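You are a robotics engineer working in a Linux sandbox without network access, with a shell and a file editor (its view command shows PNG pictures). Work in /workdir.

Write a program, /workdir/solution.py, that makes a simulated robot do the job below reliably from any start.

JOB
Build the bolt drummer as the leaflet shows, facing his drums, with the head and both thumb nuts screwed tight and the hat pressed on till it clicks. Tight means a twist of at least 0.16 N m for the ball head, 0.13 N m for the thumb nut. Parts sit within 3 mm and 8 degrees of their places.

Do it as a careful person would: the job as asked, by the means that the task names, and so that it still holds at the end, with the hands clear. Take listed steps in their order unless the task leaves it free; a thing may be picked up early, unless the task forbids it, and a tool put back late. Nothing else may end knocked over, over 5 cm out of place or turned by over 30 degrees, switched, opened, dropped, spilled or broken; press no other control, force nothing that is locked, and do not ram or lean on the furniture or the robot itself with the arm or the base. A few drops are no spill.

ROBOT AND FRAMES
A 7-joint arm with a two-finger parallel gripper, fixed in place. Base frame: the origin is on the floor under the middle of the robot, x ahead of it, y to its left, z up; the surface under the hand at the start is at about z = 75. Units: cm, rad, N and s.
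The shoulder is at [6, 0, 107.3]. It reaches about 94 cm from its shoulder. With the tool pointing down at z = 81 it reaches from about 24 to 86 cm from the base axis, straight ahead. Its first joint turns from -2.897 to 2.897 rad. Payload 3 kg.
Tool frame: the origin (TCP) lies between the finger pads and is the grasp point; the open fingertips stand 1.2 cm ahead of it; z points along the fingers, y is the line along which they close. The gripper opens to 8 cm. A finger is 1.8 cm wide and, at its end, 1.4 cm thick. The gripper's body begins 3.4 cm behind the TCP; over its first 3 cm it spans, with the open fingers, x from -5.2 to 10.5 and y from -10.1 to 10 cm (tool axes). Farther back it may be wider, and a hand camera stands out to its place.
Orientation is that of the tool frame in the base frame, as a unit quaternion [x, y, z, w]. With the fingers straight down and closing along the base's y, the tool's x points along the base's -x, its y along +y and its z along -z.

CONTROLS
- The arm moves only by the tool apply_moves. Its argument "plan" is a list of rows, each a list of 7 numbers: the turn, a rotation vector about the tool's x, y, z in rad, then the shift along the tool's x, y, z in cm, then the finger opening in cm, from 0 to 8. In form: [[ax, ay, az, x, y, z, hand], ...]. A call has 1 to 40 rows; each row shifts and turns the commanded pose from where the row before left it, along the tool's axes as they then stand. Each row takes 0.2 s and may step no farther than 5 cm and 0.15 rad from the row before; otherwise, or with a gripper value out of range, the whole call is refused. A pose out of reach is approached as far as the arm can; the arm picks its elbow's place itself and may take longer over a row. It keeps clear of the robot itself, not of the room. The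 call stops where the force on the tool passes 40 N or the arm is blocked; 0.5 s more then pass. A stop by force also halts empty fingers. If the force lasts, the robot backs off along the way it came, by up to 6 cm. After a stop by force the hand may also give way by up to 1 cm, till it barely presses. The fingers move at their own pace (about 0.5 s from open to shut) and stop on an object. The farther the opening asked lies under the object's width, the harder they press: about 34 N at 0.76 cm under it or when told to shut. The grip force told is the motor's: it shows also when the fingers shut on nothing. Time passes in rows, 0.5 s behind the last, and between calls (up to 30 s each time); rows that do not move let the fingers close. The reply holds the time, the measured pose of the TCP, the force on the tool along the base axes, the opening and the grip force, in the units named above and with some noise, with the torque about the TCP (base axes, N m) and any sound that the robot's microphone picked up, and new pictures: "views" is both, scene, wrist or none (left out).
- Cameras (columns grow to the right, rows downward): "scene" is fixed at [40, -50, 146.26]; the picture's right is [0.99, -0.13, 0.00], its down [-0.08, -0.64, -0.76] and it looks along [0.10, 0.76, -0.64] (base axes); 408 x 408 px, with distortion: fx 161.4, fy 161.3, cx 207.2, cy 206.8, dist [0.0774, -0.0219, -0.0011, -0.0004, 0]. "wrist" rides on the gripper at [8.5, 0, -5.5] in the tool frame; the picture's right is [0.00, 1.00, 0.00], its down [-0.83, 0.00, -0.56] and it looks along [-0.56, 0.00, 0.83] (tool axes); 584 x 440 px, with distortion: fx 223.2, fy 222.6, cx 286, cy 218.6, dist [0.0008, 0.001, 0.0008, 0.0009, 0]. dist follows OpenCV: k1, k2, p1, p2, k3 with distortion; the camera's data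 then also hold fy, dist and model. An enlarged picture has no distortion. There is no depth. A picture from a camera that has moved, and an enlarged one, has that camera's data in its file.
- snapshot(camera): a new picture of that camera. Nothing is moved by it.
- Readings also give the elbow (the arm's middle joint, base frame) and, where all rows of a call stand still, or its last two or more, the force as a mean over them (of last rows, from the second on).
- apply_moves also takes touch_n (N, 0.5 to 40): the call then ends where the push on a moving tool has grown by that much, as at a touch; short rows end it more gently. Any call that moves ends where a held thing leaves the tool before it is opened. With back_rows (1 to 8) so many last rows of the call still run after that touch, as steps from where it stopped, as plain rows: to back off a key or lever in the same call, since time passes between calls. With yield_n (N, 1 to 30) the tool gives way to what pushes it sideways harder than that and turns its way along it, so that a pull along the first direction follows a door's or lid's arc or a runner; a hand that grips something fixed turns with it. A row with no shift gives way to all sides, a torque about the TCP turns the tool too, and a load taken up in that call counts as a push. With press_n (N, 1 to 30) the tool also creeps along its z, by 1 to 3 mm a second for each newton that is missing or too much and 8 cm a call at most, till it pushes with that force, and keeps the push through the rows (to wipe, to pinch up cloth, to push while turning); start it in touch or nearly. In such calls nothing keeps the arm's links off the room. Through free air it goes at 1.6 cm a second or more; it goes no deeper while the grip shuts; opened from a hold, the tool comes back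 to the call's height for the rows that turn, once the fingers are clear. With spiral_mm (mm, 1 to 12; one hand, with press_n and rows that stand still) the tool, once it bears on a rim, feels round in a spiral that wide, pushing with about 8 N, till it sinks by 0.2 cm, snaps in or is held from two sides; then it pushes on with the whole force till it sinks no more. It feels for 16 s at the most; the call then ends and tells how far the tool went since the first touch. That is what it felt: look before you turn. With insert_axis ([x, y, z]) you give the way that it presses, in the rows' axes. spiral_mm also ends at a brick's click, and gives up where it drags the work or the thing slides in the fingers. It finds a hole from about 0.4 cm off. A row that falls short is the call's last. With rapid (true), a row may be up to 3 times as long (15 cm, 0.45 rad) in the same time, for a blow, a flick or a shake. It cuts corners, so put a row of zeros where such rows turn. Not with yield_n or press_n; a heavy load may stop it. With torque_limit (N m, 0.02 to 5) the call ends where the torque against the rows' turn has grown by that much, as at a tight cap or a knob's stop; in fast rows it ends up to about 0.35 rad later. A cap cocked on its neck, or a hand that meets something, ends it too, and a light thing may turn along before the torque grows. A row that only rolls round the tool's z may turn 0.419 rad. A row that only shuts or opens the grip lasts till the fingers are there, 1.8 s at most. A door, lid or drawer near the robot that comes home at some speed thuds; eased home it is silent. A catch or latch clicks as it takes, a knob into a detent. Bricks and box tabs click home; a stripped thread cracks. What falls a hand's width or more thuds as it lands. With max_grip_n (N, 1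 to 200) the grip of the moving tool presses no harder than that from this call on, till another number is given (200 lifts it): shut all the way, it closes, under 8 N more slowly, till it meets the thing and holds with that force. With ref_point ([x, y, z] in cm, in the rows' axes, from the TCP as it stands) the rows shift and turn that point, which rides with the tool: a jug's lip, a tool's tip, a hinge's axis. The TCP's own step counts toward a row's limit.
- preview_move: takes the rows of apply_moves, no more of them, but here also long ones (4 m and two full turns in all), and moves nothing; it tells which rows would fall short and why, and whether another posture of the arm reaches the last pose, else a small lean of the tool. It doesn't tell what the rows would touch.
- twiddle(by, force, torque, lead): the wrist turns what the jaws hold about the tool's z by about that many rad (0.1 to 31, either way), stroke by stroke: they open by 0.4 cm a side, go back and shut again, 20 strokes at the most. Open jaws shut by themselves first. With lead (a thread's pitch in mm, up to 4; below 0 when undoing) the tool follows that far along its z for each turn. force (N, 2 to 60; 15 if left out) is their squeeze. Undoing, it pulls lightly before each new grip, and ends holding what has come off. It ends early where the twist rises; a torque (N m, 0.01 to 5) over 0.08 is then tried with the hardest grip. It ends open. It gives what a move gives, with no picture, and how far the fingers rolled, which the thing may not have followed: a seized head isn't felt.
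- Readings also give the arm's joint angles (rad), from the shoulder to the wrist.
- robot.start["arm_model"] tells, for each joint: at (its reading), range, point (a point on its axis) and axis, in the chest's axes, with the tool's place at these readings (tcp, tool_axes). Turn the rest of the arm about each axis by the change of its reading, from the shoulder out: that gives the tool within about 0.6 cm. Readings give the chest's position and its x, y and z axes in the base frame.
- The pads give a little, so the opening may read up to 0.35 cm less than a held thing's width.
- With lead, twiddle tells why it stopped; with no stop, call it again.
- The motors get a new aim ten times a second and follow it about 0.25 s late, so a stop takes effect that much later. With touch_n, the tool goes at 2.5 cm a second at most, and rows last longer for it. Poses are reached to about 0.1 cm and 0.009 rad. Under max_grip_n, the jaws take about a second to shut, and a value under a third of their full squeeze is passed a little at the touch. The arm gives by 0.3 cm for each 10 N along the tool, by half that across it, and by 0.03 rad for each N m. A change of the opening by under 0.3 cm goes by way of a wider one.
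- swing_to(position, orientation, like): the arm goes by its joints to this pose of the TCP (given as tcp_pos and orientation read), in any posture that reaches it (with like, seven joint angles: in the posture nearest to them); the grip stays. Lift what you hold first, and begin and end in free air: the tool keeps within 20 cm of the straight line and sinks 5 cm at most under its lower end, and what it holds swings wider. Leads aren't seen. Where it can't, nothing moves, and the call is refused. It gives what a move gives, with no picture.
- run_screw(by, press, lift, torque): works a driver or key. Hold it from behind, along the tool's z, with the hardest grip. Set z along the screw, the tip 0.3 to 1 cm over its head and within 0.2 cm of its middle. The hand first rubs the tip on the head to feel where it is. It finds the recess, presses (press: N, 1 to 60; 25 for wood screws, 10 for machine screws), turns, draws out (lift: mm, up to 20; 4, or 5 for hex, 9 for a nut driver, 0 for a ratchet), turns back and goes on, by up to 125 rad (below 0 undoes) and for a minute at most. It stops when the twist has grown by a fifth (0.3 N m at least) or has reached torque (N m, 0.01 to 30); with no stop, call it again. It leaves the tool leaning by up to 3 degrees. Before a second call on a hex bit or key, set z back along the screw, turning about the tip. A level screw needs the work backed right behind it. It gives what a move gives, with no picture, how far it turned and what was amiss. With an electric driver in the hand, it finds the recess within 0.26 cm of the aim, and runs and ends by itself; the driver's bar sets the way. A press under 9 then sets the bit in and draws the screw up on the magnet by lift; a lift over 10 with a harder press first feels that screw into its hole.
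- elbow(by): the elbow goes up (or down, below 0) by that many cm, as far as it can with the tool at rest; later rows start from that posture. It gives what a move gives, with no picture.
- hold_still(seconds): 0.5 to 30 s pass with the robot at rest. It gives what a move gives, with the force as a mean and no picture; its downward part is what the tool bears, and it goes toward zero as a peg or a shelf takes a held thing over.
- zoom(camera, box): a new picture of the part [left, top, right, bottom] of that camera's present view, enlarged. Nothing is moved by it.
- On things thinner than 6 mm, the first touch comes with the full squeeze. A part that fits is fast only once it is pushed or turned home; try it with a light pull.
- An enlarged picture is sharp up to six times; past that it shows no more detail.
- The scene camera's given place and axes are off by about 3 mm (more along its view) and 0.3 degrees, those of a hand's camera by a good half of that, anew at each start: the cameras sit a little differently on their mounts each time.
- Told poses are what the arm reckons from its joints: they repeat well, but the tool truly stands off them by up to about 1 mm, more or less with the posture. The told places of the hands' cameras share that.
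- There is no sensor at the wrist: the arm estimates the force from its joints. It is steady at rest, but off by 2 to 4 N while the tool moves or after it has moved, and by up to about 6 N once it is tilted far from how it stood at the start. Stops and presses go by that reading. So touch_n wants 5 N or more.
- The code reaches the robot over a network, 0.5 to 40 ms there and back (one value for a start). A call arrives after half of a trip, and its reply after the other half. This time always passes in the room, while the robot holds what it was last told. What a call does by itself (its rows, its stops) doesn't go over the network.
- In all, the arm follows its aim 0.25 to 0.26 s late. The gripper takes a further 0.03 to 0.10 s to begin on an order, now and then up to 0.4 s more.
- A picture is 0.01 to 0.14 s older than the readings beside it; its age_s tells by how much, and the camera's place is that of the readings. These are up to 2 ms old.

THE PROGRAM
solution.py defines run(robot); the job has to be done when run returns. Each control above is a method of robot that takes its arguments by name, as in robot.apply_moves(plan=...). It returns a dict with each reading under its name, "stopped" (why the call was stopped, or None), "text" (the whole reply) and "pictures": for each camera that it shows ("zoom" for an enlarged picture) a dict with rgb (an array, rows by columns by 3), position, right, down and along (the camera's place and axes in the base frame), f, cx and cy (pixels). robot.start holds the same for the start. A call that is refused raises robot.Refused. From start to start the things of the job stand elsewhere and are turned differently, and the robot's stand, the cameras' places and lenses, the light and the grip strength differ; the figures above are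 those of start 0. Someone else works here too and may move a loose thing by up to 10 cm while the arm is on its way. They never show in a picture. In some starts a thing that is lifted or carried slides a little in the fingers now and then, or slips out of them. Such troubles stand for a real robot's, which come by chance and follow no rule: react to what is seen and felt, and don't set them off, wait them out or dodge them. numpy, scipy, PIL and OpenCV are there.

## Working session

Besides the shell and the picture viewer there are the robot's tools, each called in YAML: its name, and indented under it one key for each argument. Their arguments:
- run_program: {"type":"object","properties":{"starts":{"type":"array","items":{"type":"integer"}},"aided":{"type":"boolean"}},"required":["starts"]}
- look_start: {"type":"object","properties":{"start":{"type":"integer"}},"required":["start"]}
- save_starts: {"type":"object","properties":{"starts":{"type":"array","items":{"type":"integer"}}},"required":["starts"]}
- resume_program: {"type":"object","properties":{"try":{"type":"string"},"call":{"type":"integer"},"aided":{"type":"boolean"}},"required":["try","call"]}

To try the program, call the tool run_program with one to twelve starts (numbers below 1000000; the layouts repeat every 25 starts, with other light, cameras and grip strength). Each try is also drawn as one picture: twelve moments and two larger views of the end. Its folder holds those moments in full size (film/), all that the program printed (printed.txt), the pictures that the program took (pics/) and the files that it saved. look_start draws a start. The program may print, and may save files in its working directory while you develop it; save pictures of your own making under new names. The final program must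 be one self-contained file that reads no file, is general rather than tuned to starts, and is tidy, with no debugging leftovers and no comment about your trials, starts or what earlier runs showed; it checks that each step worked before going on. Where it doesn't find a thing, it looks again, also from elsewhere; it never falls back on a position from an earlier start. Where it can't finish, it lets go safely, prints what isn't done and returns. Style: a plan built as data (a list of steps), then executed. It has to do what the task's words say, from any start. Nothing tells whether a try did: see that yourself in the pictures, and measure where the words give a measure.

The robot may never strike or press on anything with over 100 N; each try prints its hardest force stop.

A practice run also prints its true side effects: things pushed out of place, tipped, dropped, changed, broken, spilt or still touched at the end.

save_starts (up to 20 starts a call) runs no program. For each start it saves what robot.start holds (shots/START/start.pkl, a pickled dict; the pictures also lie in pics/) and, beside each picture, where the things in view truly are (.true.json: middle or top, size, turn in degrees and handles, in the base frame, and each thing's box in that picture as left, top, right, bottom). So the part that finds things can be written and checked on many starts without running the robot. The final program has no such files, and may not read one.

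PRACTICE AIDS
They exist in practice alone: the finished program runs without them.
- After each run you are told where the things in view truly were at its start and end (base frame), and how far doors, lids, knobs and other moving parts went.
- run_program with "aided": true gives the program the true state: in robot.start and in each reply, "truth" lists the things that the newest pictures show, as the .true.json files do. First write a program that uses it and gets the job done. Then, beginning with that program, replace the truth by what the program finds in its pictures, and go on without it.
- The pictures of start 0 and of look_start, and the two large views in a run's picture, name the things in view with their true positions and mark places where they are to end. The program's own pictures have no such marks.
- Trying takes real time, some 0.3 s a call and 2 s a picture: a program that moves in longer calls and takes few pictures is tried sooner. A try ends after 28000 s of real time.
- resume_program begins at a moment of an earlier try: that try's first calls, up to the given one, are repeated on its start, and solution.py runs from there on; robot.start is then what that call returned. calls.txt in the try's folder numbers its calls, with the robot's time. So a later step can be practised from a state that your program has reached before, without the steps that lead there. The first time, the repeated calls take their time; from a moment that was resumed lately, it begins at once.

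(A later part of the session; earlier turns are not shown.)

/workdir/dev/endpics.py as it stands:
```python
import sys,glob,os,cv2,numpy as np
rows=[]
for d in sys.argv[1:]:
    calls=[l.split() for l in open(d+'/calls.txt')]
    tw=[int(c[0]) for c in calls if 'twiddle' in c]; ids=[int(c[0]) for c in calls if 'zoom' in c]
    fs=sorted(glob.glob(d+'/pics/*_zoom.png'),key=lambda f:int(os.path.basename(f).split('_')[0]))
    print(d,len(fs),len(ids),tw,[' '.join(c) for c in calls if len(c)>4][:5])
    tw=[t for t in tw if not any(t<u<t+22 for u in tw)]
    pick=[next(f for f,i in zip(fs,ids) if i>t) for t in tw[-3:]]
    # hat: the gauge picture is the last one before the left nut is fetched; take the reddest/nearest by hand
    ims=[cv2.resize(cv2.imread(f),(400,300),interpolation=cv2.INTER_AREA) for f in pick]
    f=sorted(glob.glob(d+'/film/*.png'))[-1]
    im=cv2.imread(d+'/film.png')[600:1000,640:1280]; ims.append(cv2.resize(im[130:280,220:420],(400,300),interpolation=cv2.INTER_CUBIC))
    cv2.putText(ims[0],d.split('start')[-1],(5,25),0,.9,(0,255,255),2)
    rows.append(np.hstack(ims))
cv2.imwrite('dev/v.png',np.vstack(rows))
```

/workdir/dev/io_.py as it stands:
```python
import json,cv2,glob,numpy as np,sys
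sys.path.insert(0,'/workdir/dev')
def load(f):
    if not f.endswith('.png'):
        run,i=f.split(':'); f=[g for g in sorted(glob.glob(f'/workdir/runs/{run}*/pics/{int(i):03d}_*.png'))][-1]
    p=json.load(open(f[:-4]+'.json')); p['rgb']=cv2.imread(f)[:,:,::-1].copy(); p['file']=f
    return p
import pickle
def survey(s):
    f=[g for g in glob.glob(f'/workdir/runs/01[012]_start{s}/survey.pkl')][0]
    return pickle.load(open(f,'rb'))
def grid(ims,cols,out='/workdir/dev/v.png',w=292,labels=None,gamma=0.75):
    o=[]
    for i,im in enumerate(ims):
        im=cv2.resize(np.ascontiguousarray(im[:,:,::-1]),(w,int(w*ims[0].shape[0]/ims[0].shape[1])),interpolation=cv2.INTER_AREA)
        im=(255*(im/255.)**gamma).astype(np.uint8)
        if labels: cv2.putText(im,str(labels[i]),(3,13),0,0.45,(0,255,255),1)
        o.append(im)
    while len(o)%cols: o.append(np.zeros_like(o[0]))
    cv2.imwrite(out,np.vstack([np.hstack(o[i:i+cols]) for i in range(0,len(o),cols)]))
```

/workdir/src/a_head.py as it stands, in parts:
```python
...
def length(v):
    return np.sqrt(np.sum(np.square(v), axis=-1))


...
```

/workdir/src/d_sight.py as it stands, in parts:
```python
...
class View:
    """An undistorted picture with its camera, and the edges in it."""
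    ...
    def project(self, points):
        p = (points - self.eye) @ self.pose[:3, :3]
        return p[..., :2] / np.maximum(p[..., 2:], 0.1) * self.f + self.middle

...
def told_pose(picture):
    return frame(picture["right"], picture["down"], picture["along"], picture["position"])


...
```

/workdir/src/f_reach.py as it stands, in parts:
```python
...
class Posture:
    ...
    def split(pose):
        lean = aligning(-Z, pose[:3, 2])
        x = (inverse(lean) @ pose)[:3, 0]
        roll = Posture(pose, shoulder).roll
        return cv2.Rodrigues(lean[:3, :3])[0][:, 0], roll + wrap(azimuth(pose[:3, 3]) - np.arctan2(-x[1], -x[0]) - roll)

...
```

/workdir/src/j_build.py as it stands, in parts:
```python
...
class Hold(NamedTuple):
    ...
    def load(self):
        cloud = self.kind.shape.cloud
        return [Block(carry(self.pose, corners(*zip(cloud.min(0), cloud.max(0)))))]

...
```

View /workdir/dev/v.png

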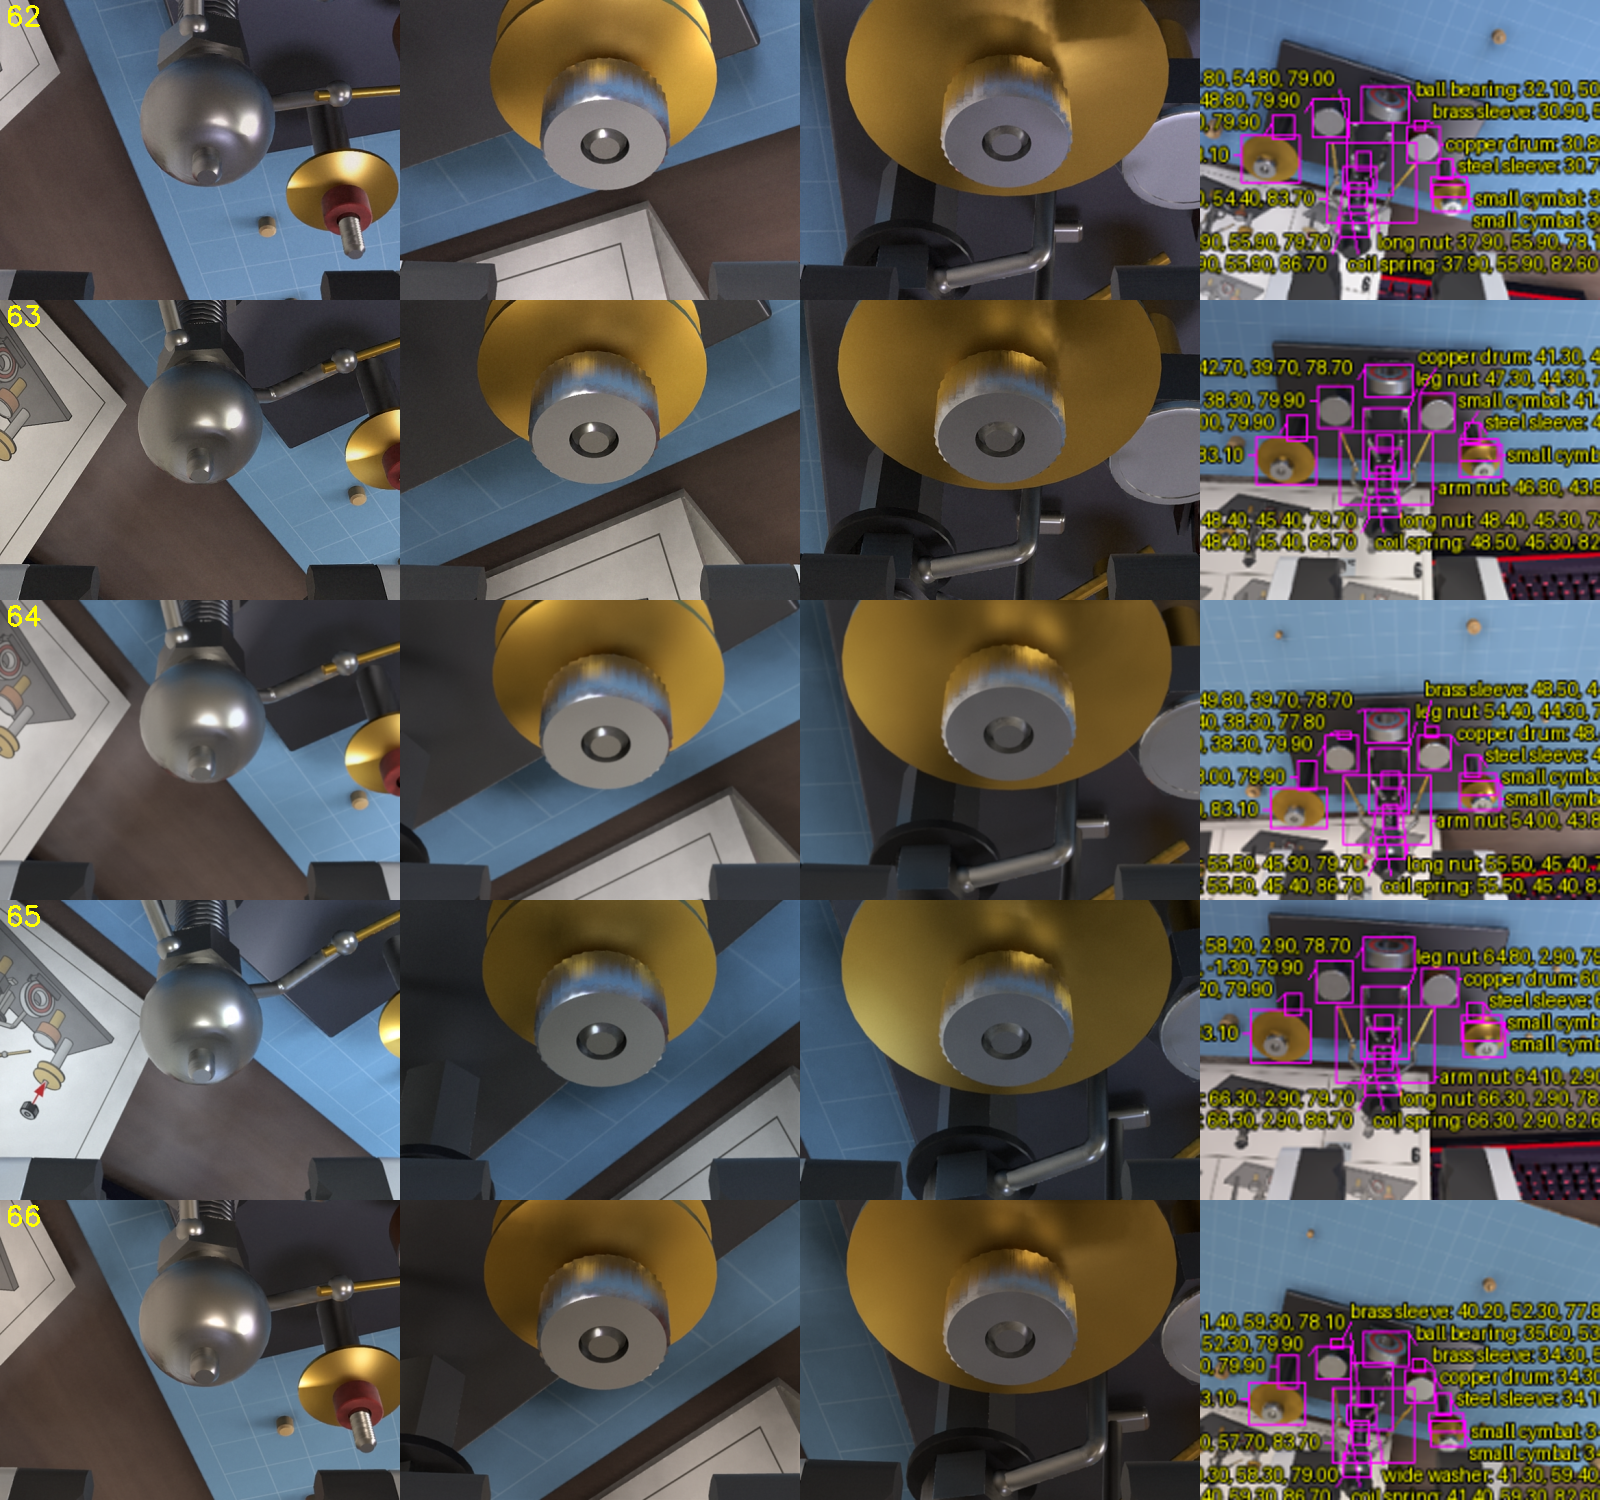

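run_program:
  starts: [67,68,69,70,71]

```text
start 67: the program ran to its end; ended at 1430 s after 821 calls; force stops 0; side effects: none; picture: runs/039_start67/film.png
truly, at the start (base frame, cm): long nut middle [34.7, 59.5, 77.1], turned 54.0 degrees; wide washer middle [59.8, 42.8, 76.9], turned -45.0 degrees; leg nut middle [40.0, 74.2, 75.9], turned 47.0 degrees; coil spring middle [64.3, 38.2, 77.1], turned -45.0 degrees; arm nut middle [59.6, 25.3, 77.6], turned -63.0 degrees; steel sleeve middle [54.1, 29.3, 77.9], turned -45.0 degrees; small cymbal middle [22.3, 67.5, 76.9], turned -45.0 degrees; felt washer middle [31.8, 46.7, 76.8], turned -45.0 degrees; small cymbal middle [68.6, 33.9, 76.9], turned -45.0 degrees; tall sleeve middle [28.6, 63.3, 78.9], turned -45.0 degrees; large cymbal middle [17.7, 60.1, 76.9], turned -45.0 degrees; brass sleeve middle [31.5, 33.7, 76.2], turned 121.0 degrees; brass sleeve middle [24.8, 60.7, 76.8], turned 114.0 degrees; copper drum middle [46.9, 16.8, 75.8], turned -120.0 degrees; six-sided drum middle [14.0, 67.3, 76.2], turned -21.0 degrees; ball bearing middle [42.6, 39.3, 77.6], turned 153.0 degrees
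truly, at the end (base frame, cm): long nut middle [48.4, 52.3, 78.1], turned 14.0 degrees; wide washer middle [48.4, 52.3, 79.7], turned -47.0 degrees; leg nut middle [47.3, 51.2, 79.0], turned -44.0 degrees; coil spring middle [48.4, 52.3, 82.6], turned -54.0 degrees; arm nut middle [46.7, 50.7, 83.7], turned -45.0 degrees; steel sleeve middle [41.1, 56.6, 78.9], turned -49.0 degrees; small cymbal middle [41.1, 56.6, 82.0], turned 116.0 degrees; small cymbal middle [41.1, 56.6, 81.1], turned -31.0 degrees; tall sleeve middle [52.6, 44.8, 79.9], turned -177.0 degrees; large cymbal middle [52.6, 44.8, 83.1], turned 178.0 degrees; brass sleeve middle [47.2, 45.2, 77.8], turned -158.0 degrees; brass sleeve middle [41.3, 51.2, 77.8], turned 40.0 degrees; copper drum middle [41.3, 51.2, 79.9], turned -91.0 degrees; six-sided drum middle [47.3, 45.2, 79.9], turned 14.0 degrees; ball bearing middle [42.6, 46.7, 78.7], turned 134.0 degrees; ball head middle [48.4, 52.3, 86.7], turned 20.0 degrees
brass sleeve: stopped in row 10: the held thing left the tool; the commanded pose is now the measured one
long nut: stopped in row 7: the held thing left the tool; the commanded pose is now the measured one
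leg nut: stopped in row 8: the held thing left the tool; the commanded pose is now the measured one
tall sleeve: stopped in row 10: the held thing left the tool; the commanded pose is now the measured one
thumb nut: stopped in row 16: the held thing left the tool; the commanded pose is now the measured one
thumb nut: it is not on its post
The drummer is built.

start 68: the program ran to its end; ended at 1398 s after 769 calls; force stops 0; side effects: none; picture: runs/039_start68/film.png
truly, at the start (base frame, cm): long nut middle [84.7, 41.9, 75.8], turned 91.0 degrees; wide washer middle [77.5, -2.0, 76.9], turned -90.0 degrees; leg nut middle [80.9, 34.5, 76.2], turned -108.0 degrees; coil spring middle [75.0, -6.9, 77.1], turned -177.0 degrees; arm nut middle [66.7, -14.5, 77.3], turned -90.0 degrees; steel sleeve middle [64.0, -7.5, 77.9], turned -90.0 degrees; small cymbal middle [68.5, 42.0, 76.9], turned -90.0 degrees; felt washer middle [60.5, 20.5, 76.8], turned -90.0 degrees; small cymbal middle [77.5, -14.5, 76.9], turned -90.0 degrees; tall sleeve middle [70.0, 34.5, 78.9], turned -90.0 degrees; large cymbal middle [60.0, 40.0, 76.9], turned -90.0 degrees; brass sleeve middle [64.9, 27.3, 76.8], turned -69.0 degrees; brass sleeve middle [63.8, 17.6, 76.8], turned 13.0 degrees; copper drum middle [48.4, -5.9, 75.8], turned 107.0 degrees; six-sided drum middle [51.4, 22.8, 75.8], turned 159.0 degrees; ball bearing middle [50.0, -11.7, 77.0], turned 78.0 degrees
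truly, at the end (base frame, cm): long nut middle [76.4, 12.9, 78.1], turned -31.0 degrees; wide washer middle [76.3, 12.9, 79.7], turned -91.0 degrees; leg nut middle [74.8, 12.9, 79.0], turned -90.0 degrees; coil spring middle [76.3, 12.9, 82.6], turned -151.0 degrees; arm nut middle [74.1, 12.9, 83.7], turned -90.0 degrees; steel sleeve middle [74.2, 21.1, 78.9], turned -46.0 degrees; small cymbal middle [74.2, 21.1, 82.0], turned 69.0 degrees; small cymbal middle [74.2, 21.1, 81.1], turned -77.0 degrees; tall sleeve middle [74.0, 4.8, 79.9], turned 118.0 degrees; large cymbal middle [74.0, 4.8, 83.1], turned 126.0 degrees; brass sleeve middle [70.6, 17.2, 77.8], turned 108.0 degrees; brass sleeve middle [70.5, 8.7, 77.8], turned 24.0 degrees; copper drum middle [70.5, 17.1, 79.9], turned 122.0 degrees; six-sided drum middle [70.5, 8.7, 79.9], turned 149.0 degrees; ball bearing middle [68.2, 13.0, 78.7], turned 89.0 degrees; ball head middle [76.3, 12.9, 86.7], turned 49.0 degrees
coil spring: stopped in row 9: the held thing left the tool; the commanded pose is now the measured one
The drummer is built.

start 69: the program ran to its end; ended at 1333 s after 734 calls; force stops 0; side effects: none; picture: runs/039_start69/film.png
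truly, at the start (base frame, cm): long nut middle [76.6, 7.6, 76.5], turned -117.0 degrees; wide washer middle [67.5, -17.0, 76.9], turned -90.0 degrees; leg nut middle [66.0, 26.0, 76.8], turned 7.0 degrees; coil spring middle [69.9, -25.6, 77.1], turned 139.0 degrees; arm nut middle [51.1, -29.7, 76.7], turned 38.0 degrees; steel sleeve middle [54.0, -22.5, 77.9], turned -90.0 degrees; small cymbal middle [58.5, 27.0, 76.9], turned -90.0 degrees; felt washer middle [50.5, 5.5, 76.8], turned -90.0 degrees; small cymbal middle [67.5, -29.5, 76.9], turned -90.0 degrees; tall sleeve middle [60.0, 19.5, 78.9], turned -90.0 degrees; large cymbal middle [50.0, 25.0, 76.9], turned -90.0 degrees; brass sleeve middle [43.1, 3.9, 76.8], turned -152.0 degrees; brass sleeve middle [39.2, -19.4, 76.2], turned 7.0 degrees; copper drum middle [53.0, 10.6, 76.4], turned 157.0 degrees; six-sided drum middle [56.4, 33.2, 76.1], turned -123.0 degrees; ball bearing middle [40.2, -12.1, 77.0], turned 57.0 degrees
truly, at the end (base frame, cm): long nut middle [66.3, -2.1, 78.1], turned -91.0 degrees; wide washer middle [66.4, -2.1, 79.7], turned 89.0 degrees; leg nut middle [64.9, -2.1, 79.0], turned -90.0 degrees; coil spring middle [66.4, -2.1, 82.6], turned 144.0 degrees; arm nut middle [64.2, -2.1, 83.7], turned -89.0 degrees; steel sleeve middle [64.2, 6.1, 78.9], turned -85.0 degrees; small cymbal middle [64.2, 6.1, 82.0], turned 131.0 degrees; small cymbal middle [64.2, 6.1, 81.1], turned -136.0 degrees; tall sleeve middle [64.2, -10.2, 79.9], turned 120.0 degrees; large cymbal middle [64.2, -10.2, 83.1], turned -92.0 degrees; brass sleeve middle [60.6, -6.3, 77.8], turned 15.0 degrees; brass sleeve middle [60.6, 2.1, 77.8], turned 111.0 degrees; copper drum middle [60.6, 2.1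, 79.9], turned 158.0 degrees; six-sided drum middle [60.6, -6.3, 79.9], turned 149.0 degrees; ball bearing middle [58.3, -2.0, 78.7], turned 90.0 degrees; ball head middle [66.4, -2.1, 86.7], turned -33.0 degrees
brass sleeve: stopped in row 17: the held thing left the tool; the commanded pose is now the measured one
The drummer is built.

start 70: the program ran to its end; ended at 1317 s after 714 calls; force stops 0; side effects: none; picture: runs/039_start70/film.png
truly, at the start (base frame, cm): long nut middle [31.3, 84.2, 76.5], turned 109.0 degrees; wide washer middle [56.2, 46.3, 76.9], turned -45.0 degrees; leg nut middle [27.9, 75.1, 76.5], turned -127.0 degrees; coil spring middle [63.1, 41.3, 77.1], turned -162.0 degrees; arm nut middle [57.4, 29.9, 77.3], turned -45.0 degrees; steel sleeve middle [50.5, 32.9, 77.9], turned -45.0 degrees; small cymbal middle [18.7, 71.1, 76.9], turned -45.0 degrees; felt washer middle [28.3, 50.2, 76.8], turned -45.0 degrees; small cymbal middle [65.0, 37.5, 76.9], turned -45.0 degrees; tall sleeve middle [25.1, 66.8, 78.9], turned -45.0 degrees; large cymbal middle [14.1, 63.6, 76.9], turned -45.0 degrees; brass sleeve middle [9.2, 61.5, 76.8], turned 4.0 degrees; brass sleeve middle [20.3, 43.6, 76.2], turned -142.0 degrees; copper drum middle [47.6, 37.8, 76.4], turned 69.0 degrees; six-sided drum middle [9.8, 75.9, 75.8], turned 53.0 degrees; ball bearing middle [37.3, 27.6, 77.0], turned 135.0 degrees
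truly, at the end (base frame, cm): long nut middle [44.8, 55.9, 78.1], turned -46.0 degrees; wide washer middle [44.8, 55.8, 79.7], turned -46.0 degrees; leg nut middle [43.7, 54.7, 79.0], turned -47.0 degrees; coil spring middle [44.9, 55.8, 82.6], turned -165.0 degrees; arm nut middle [43.2, 54.3, 83.7], turned -46.0 degrees; steel sleeve middle [37.6, 60.1, 78.9], turned -35.0 degrees; small cymbal middle [37.6, 60.1, 82.0], turned 116.0 degrees; small cymbal middle [37.6, 60.2, 81.1], turned -21.0 degrees; tall sleeve middle [49.0, 48.5, 79.9], turned -166.0 degrees; large cymbal middle [48.9, 48.5, 83.1], turned 178.0 degrees; brass sleeve middle [37.7, 54.8, 77.8], turned -58.0 degrees; brass sleeve middle [43.7, 48.8, 77.8], turned -97.0 degrees; copper drum middle [37.8, 54.8, 79.9], turned 59.0 degrees; six-sided drum middle [43.7, 48.8, 79.9], turned 13.0 degrees; ball bearing middle [39.0, 50.2, 78.7], turned 134.0 degrees; ball head middle [44.8, 55.8, 86.7], turned -56.0 degrees
copper drum: stopped in row 8: the held thing left the tool; the commanded pose is now the measured one
hat: stopped in row 4: the held thing left the tool; the commanded pose is now the measured one
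The drummer is built.

start 71: the program ran to its end; ended at 1341 s after 743 calls; force stops 0; side effects: none; picture: runs/039_start71/film.png
truly, at the start (base frame, cm): long nut middle [11.0, 69.8, 76.5], turned -30.0 degrees; wide washer middle [42.0, 62.5, 76.9], turned 0.0 degrees; leg nut middle [2.9, 70.9, 75.9], turned -91.0 degrees; coil spring middle [48.4, 60.4, 77.1], turned -103.0 degrees; arm nut middle [54.1, 39.2, 76.6], turned -84.0 degrees; steel sleeve middle [47.5, 49.0, 77.9], turned 0.0 degrees; small cymbal middle [-2.0, 53.5, 76.9], turned 0.0 degrees; felt washer middle [19.5, 45.5, 76.8], turned 0.0 degrees; small cymbal middle [54.5, 62.5, 76.9], turned 0.0 degrees; tall sleeve middle [5.5, 55.0, 78.9], turned 0.0 degrees; large cymbal middle [0.0, 45.0, 76.9], turned 0.0 degrees; brass sleeve middle [42.9, 51.2, 76.8], turned 140.0 degrees; brass sleeve middle [45.6, 37.0, 76.2], turned -81.0 degrees; copper drum middle [37.8, 40.5, 76.4], turned 160.0 degrees; six-sided drum middle [-15.9, 52.7, 75.8], turned 4.0 degrees; ball bearing middle [23.8, 45.5, 77.6], turned -84.0 degrees
truly, at the end (base frame, cm): long nut middle [26.9, 61.3, 78.1], turned -63.0 degrees; wide washer middle [26.9, 61.3, 79.7], turned 0.0 degrees; leg nut middle [26.9, 59.8, 79.0], turned 1.0 degrees; coil spring middle [26.9, 61.3, 82.6], turned -93.0 degrees; arm nut middle [26.9, 59.1, 83.7], turned 0.0 degrees; steel sleeve middle [18.7, 59.1, 78.9], turned -135.0 degrees; small cymbal middle [18.7, 59.1, 82.0], turned -78.0 degrees; small cymbal middle [18.7, 59.1, 81.1], turned 179.0 degrees; tall sleeve middle [35.0, 59.1, 79.9], turned -1.0 degrees; large cymbal middle [35.0, 59.1, 83.1], turned -1.0 degrees; brass sleeve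 middle [22.7, 55.4, 77.8], turned 164.0 degrees; brass sleeve middle [31.2, 55.5, 77.8], turned -51.0 degrees; copper drum middle [22.7, 55.5, 79.9], turned 46.0 degrees; six-sided drum middle [31.1, 55.5, 79.9], turned 0.0 degrees; ball bearing middle [26.9, 53.2, 78.7], turned 0.0 degrees; ball head middle [26.9, 61.3, 86.7], turned -112.0 degrees
ball bearing: stopped in row 6: the held thing left the tool; the commanded pose is now the measured one
copper drum: stopped in row 14: the held thing left the tool; the commanded pose is now the measured one
The drummer is built.
```

```bash
cd /workdir && python3 dev/endpics.py runs/039_start{67,68,69,70,71} && md5sum solution.py dev/old/solution_v11.py runs/038_start62/solution.py runs/039_start71/solution.py && cat runs/03[89]_*/printed.txt | grep -c "left the tool"; grep -l "left the tool" runs/03[89]_*/printed.txt | wc -l; grep -n -E "open\(|pickle|truth|import (os|sys|time)|print\(" solution.py; grep -n "#" solution.py | grep -i -E "start [0-9]|run [0-9]|trial|tried|earlier|debug|todo"
```

```text
runs/039_start67 169 169 [596, 715, 811] []
runs/039_start68 150 150 [567, 700, 759] []
runs/039_start69 148 148 [537, 663, 724] []
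runs/039_start70 146 146 [501, 650, 704] []
runs/039_start71 148 148 [557, 673, 733] []
e93696962f3fe09701944e2b512e0af4  solution.py
e93696962f3fe09701944e2b512e0af4  dev/old/solution_v11.py
e93696962f3fe09701944e2b512e0af4  runs/038_start62/solution.py
e93696962f3fe09701944e2b512e0af4  runs/039_start71/solution.py
14
7
2336:                print(f"{step.name}: {setback}")
2542:        print("The drummer is built.")
2544:        print(f"Stopped: {reason}. Not done:", ", ".join(f"{step.action} {step.name}" for step in steps))
```

View /workdir/dev/v.png

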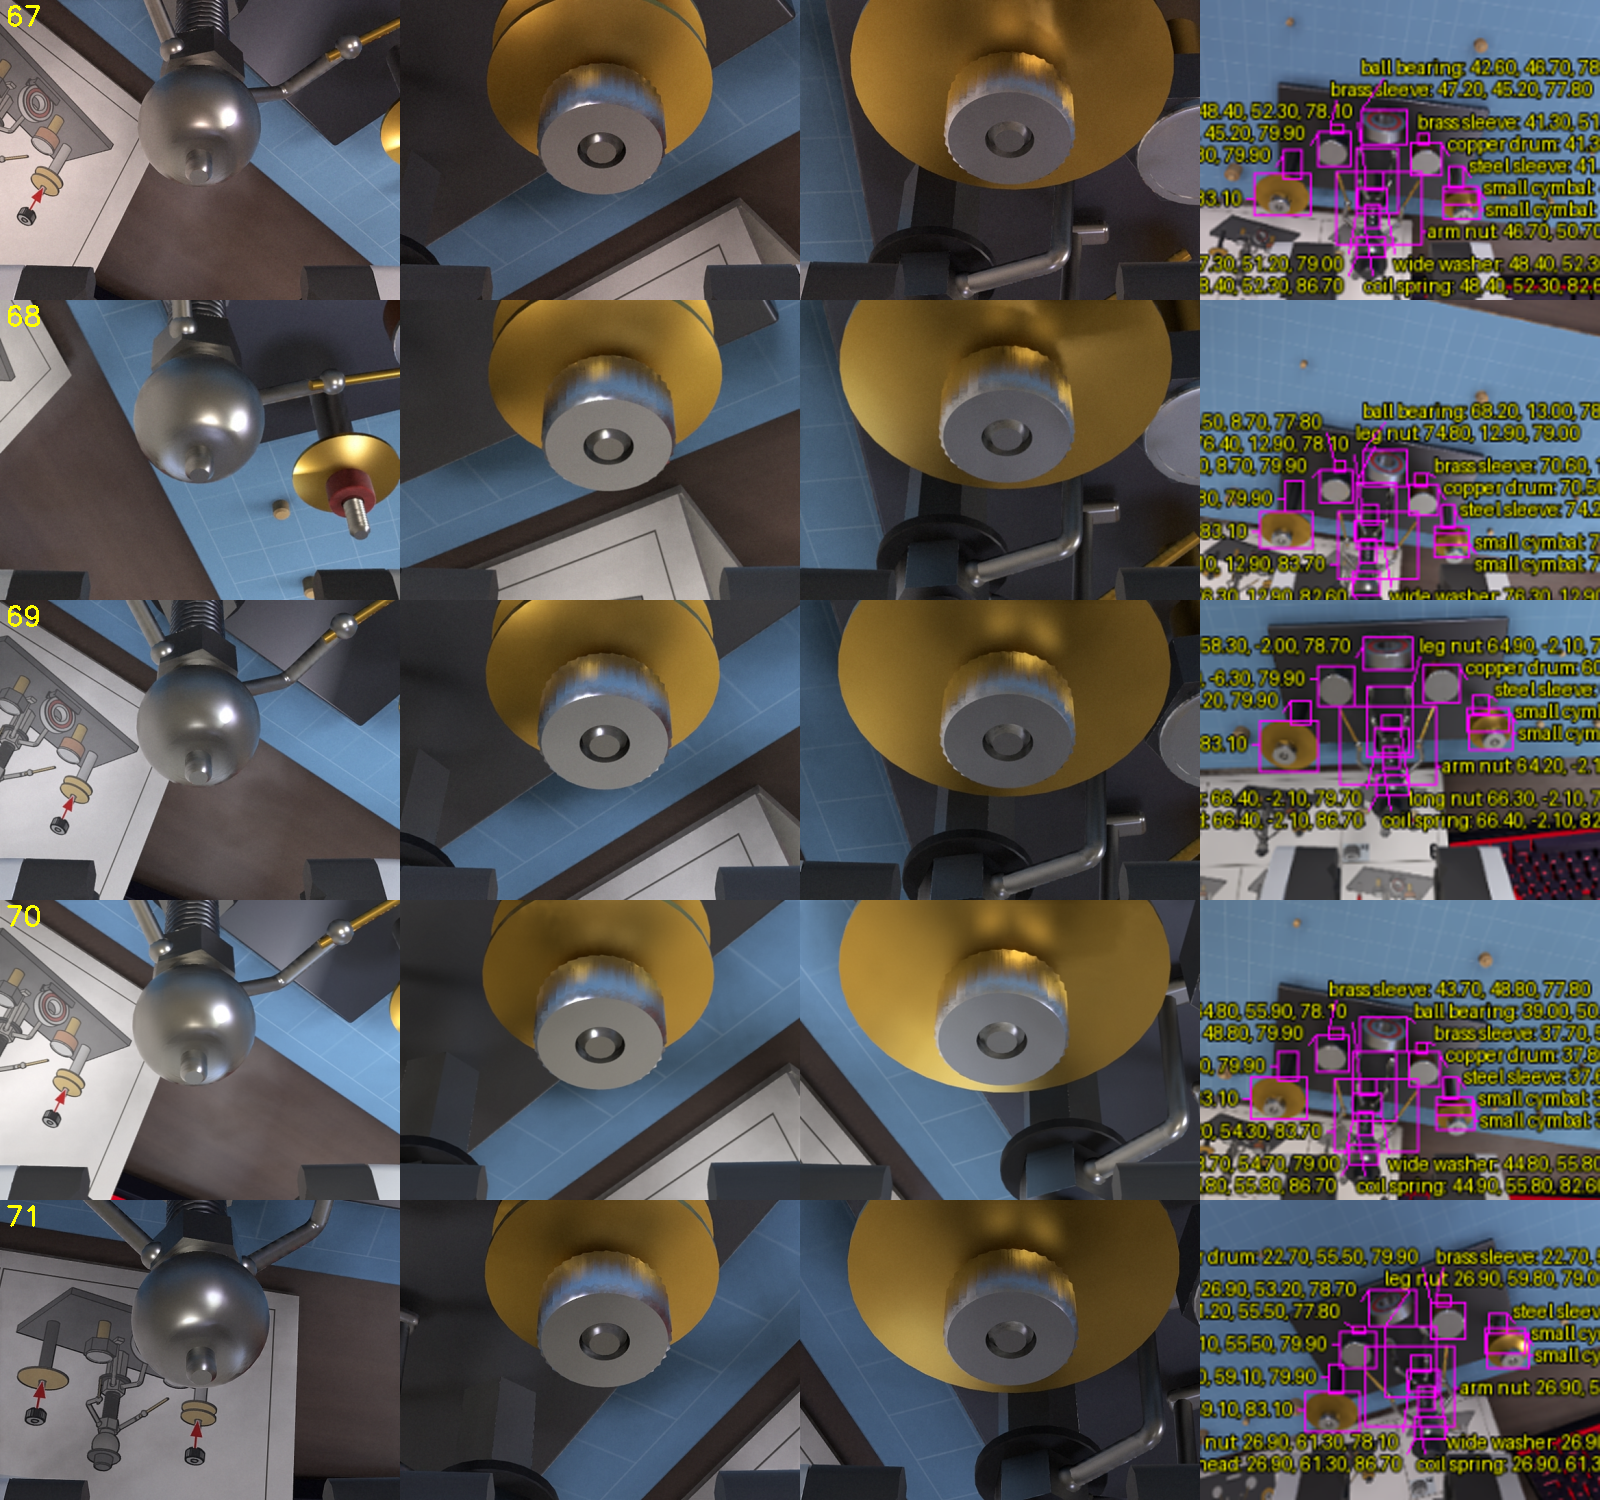

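```bash
cd /workdir/dev && export OMP_NUM_THREADS=1 && cat > hats.py <<'EOF'
from lib import *
import os
heads={62:(37.9,55.9),63:(48.4,45.4),64:(55.5,45.4),65:(66.3,2.9),66:(41.4,59.3),67:(48.4,52.3),68:(76.3,12.9),69:(66.4,-2.1),70:(44.8,55.8),71:(26.9,61.3)}
ims=[]
for s,xy in heads.items():
    d=glob.glob(f'/workdir/runs/03[89]_start{s}')[0]
    fs=sorted(glob.glob(d+'/pics/*_zoom.png'),key=lambda f:int(os.path.basename(f).split('_')[0]))
    for back,f in enumerate(fs[::-1]):
        p=load(f); v=View(p,told_pose(p)); P=np.array([*xy,88.3])
        if length(v.project(P[None])[0]-v.size/2)<0.2*v.size[1] and length(v.eye-P)<16: break
    im=cv2.resize(cv2.imread(f),(400,300),interpolation=cv2.INTER_AREA); cv2.putText(im,f'{s} -{back}',(5,25),0,.8,(0,255,255),2); ims.append(im)
ims+=[0*ims[0]]*2
cv2.imwrite('v.png',np.vstack([np.hstack(ims[i:i+4]) for i in (0,4,8)]))
EOF
python3 hats.py
```

```text
(no output)
```

View /workdir/dev/v.png

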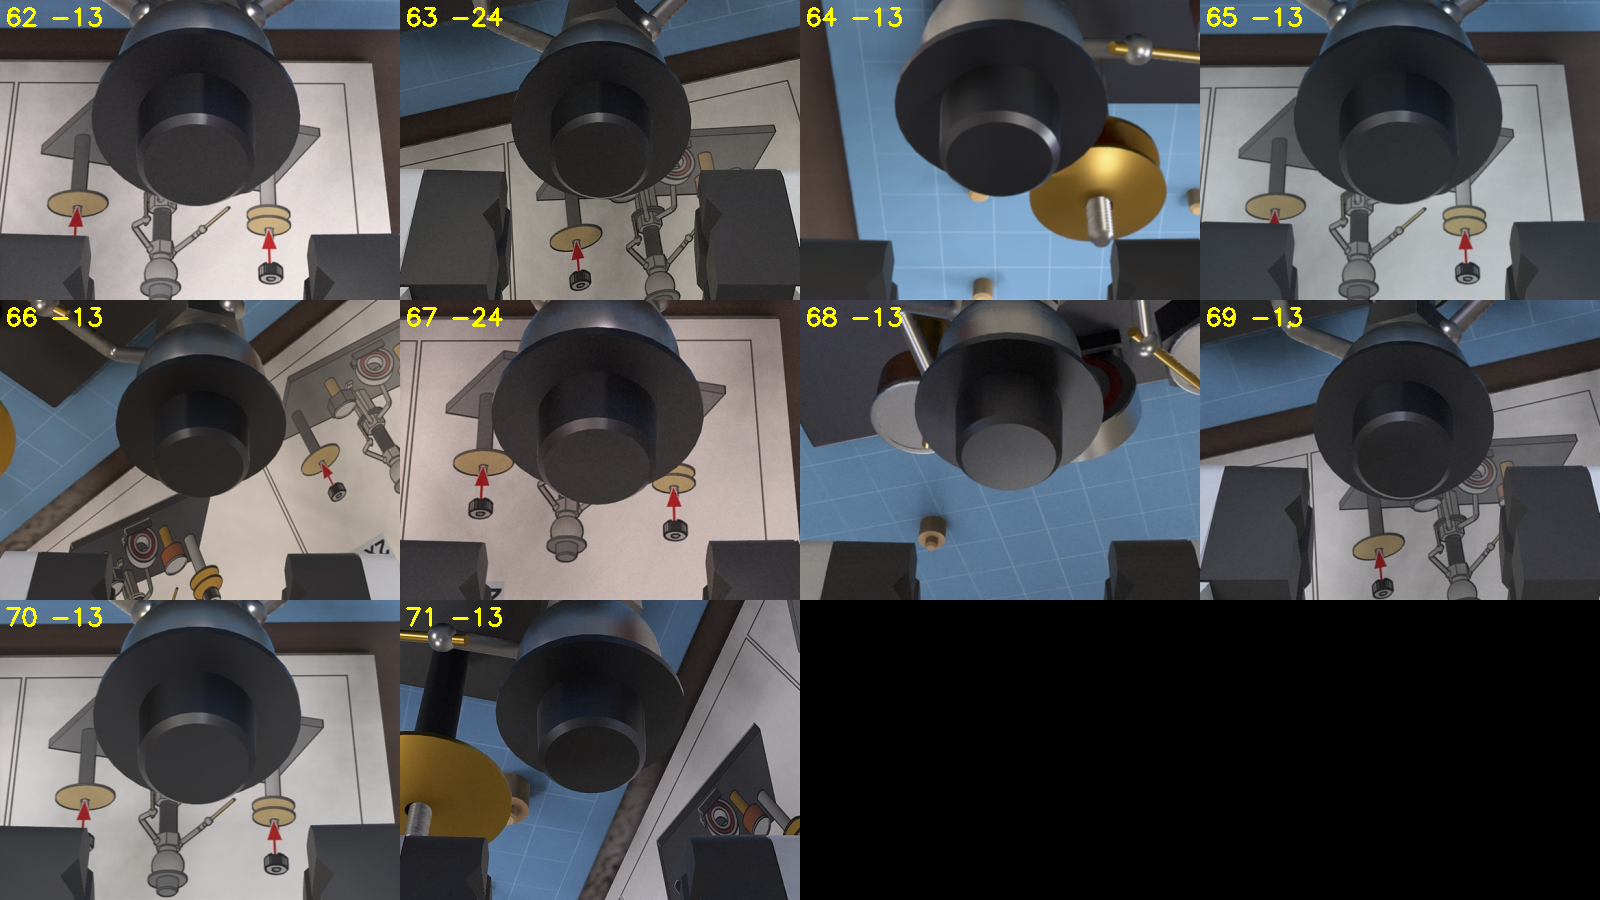

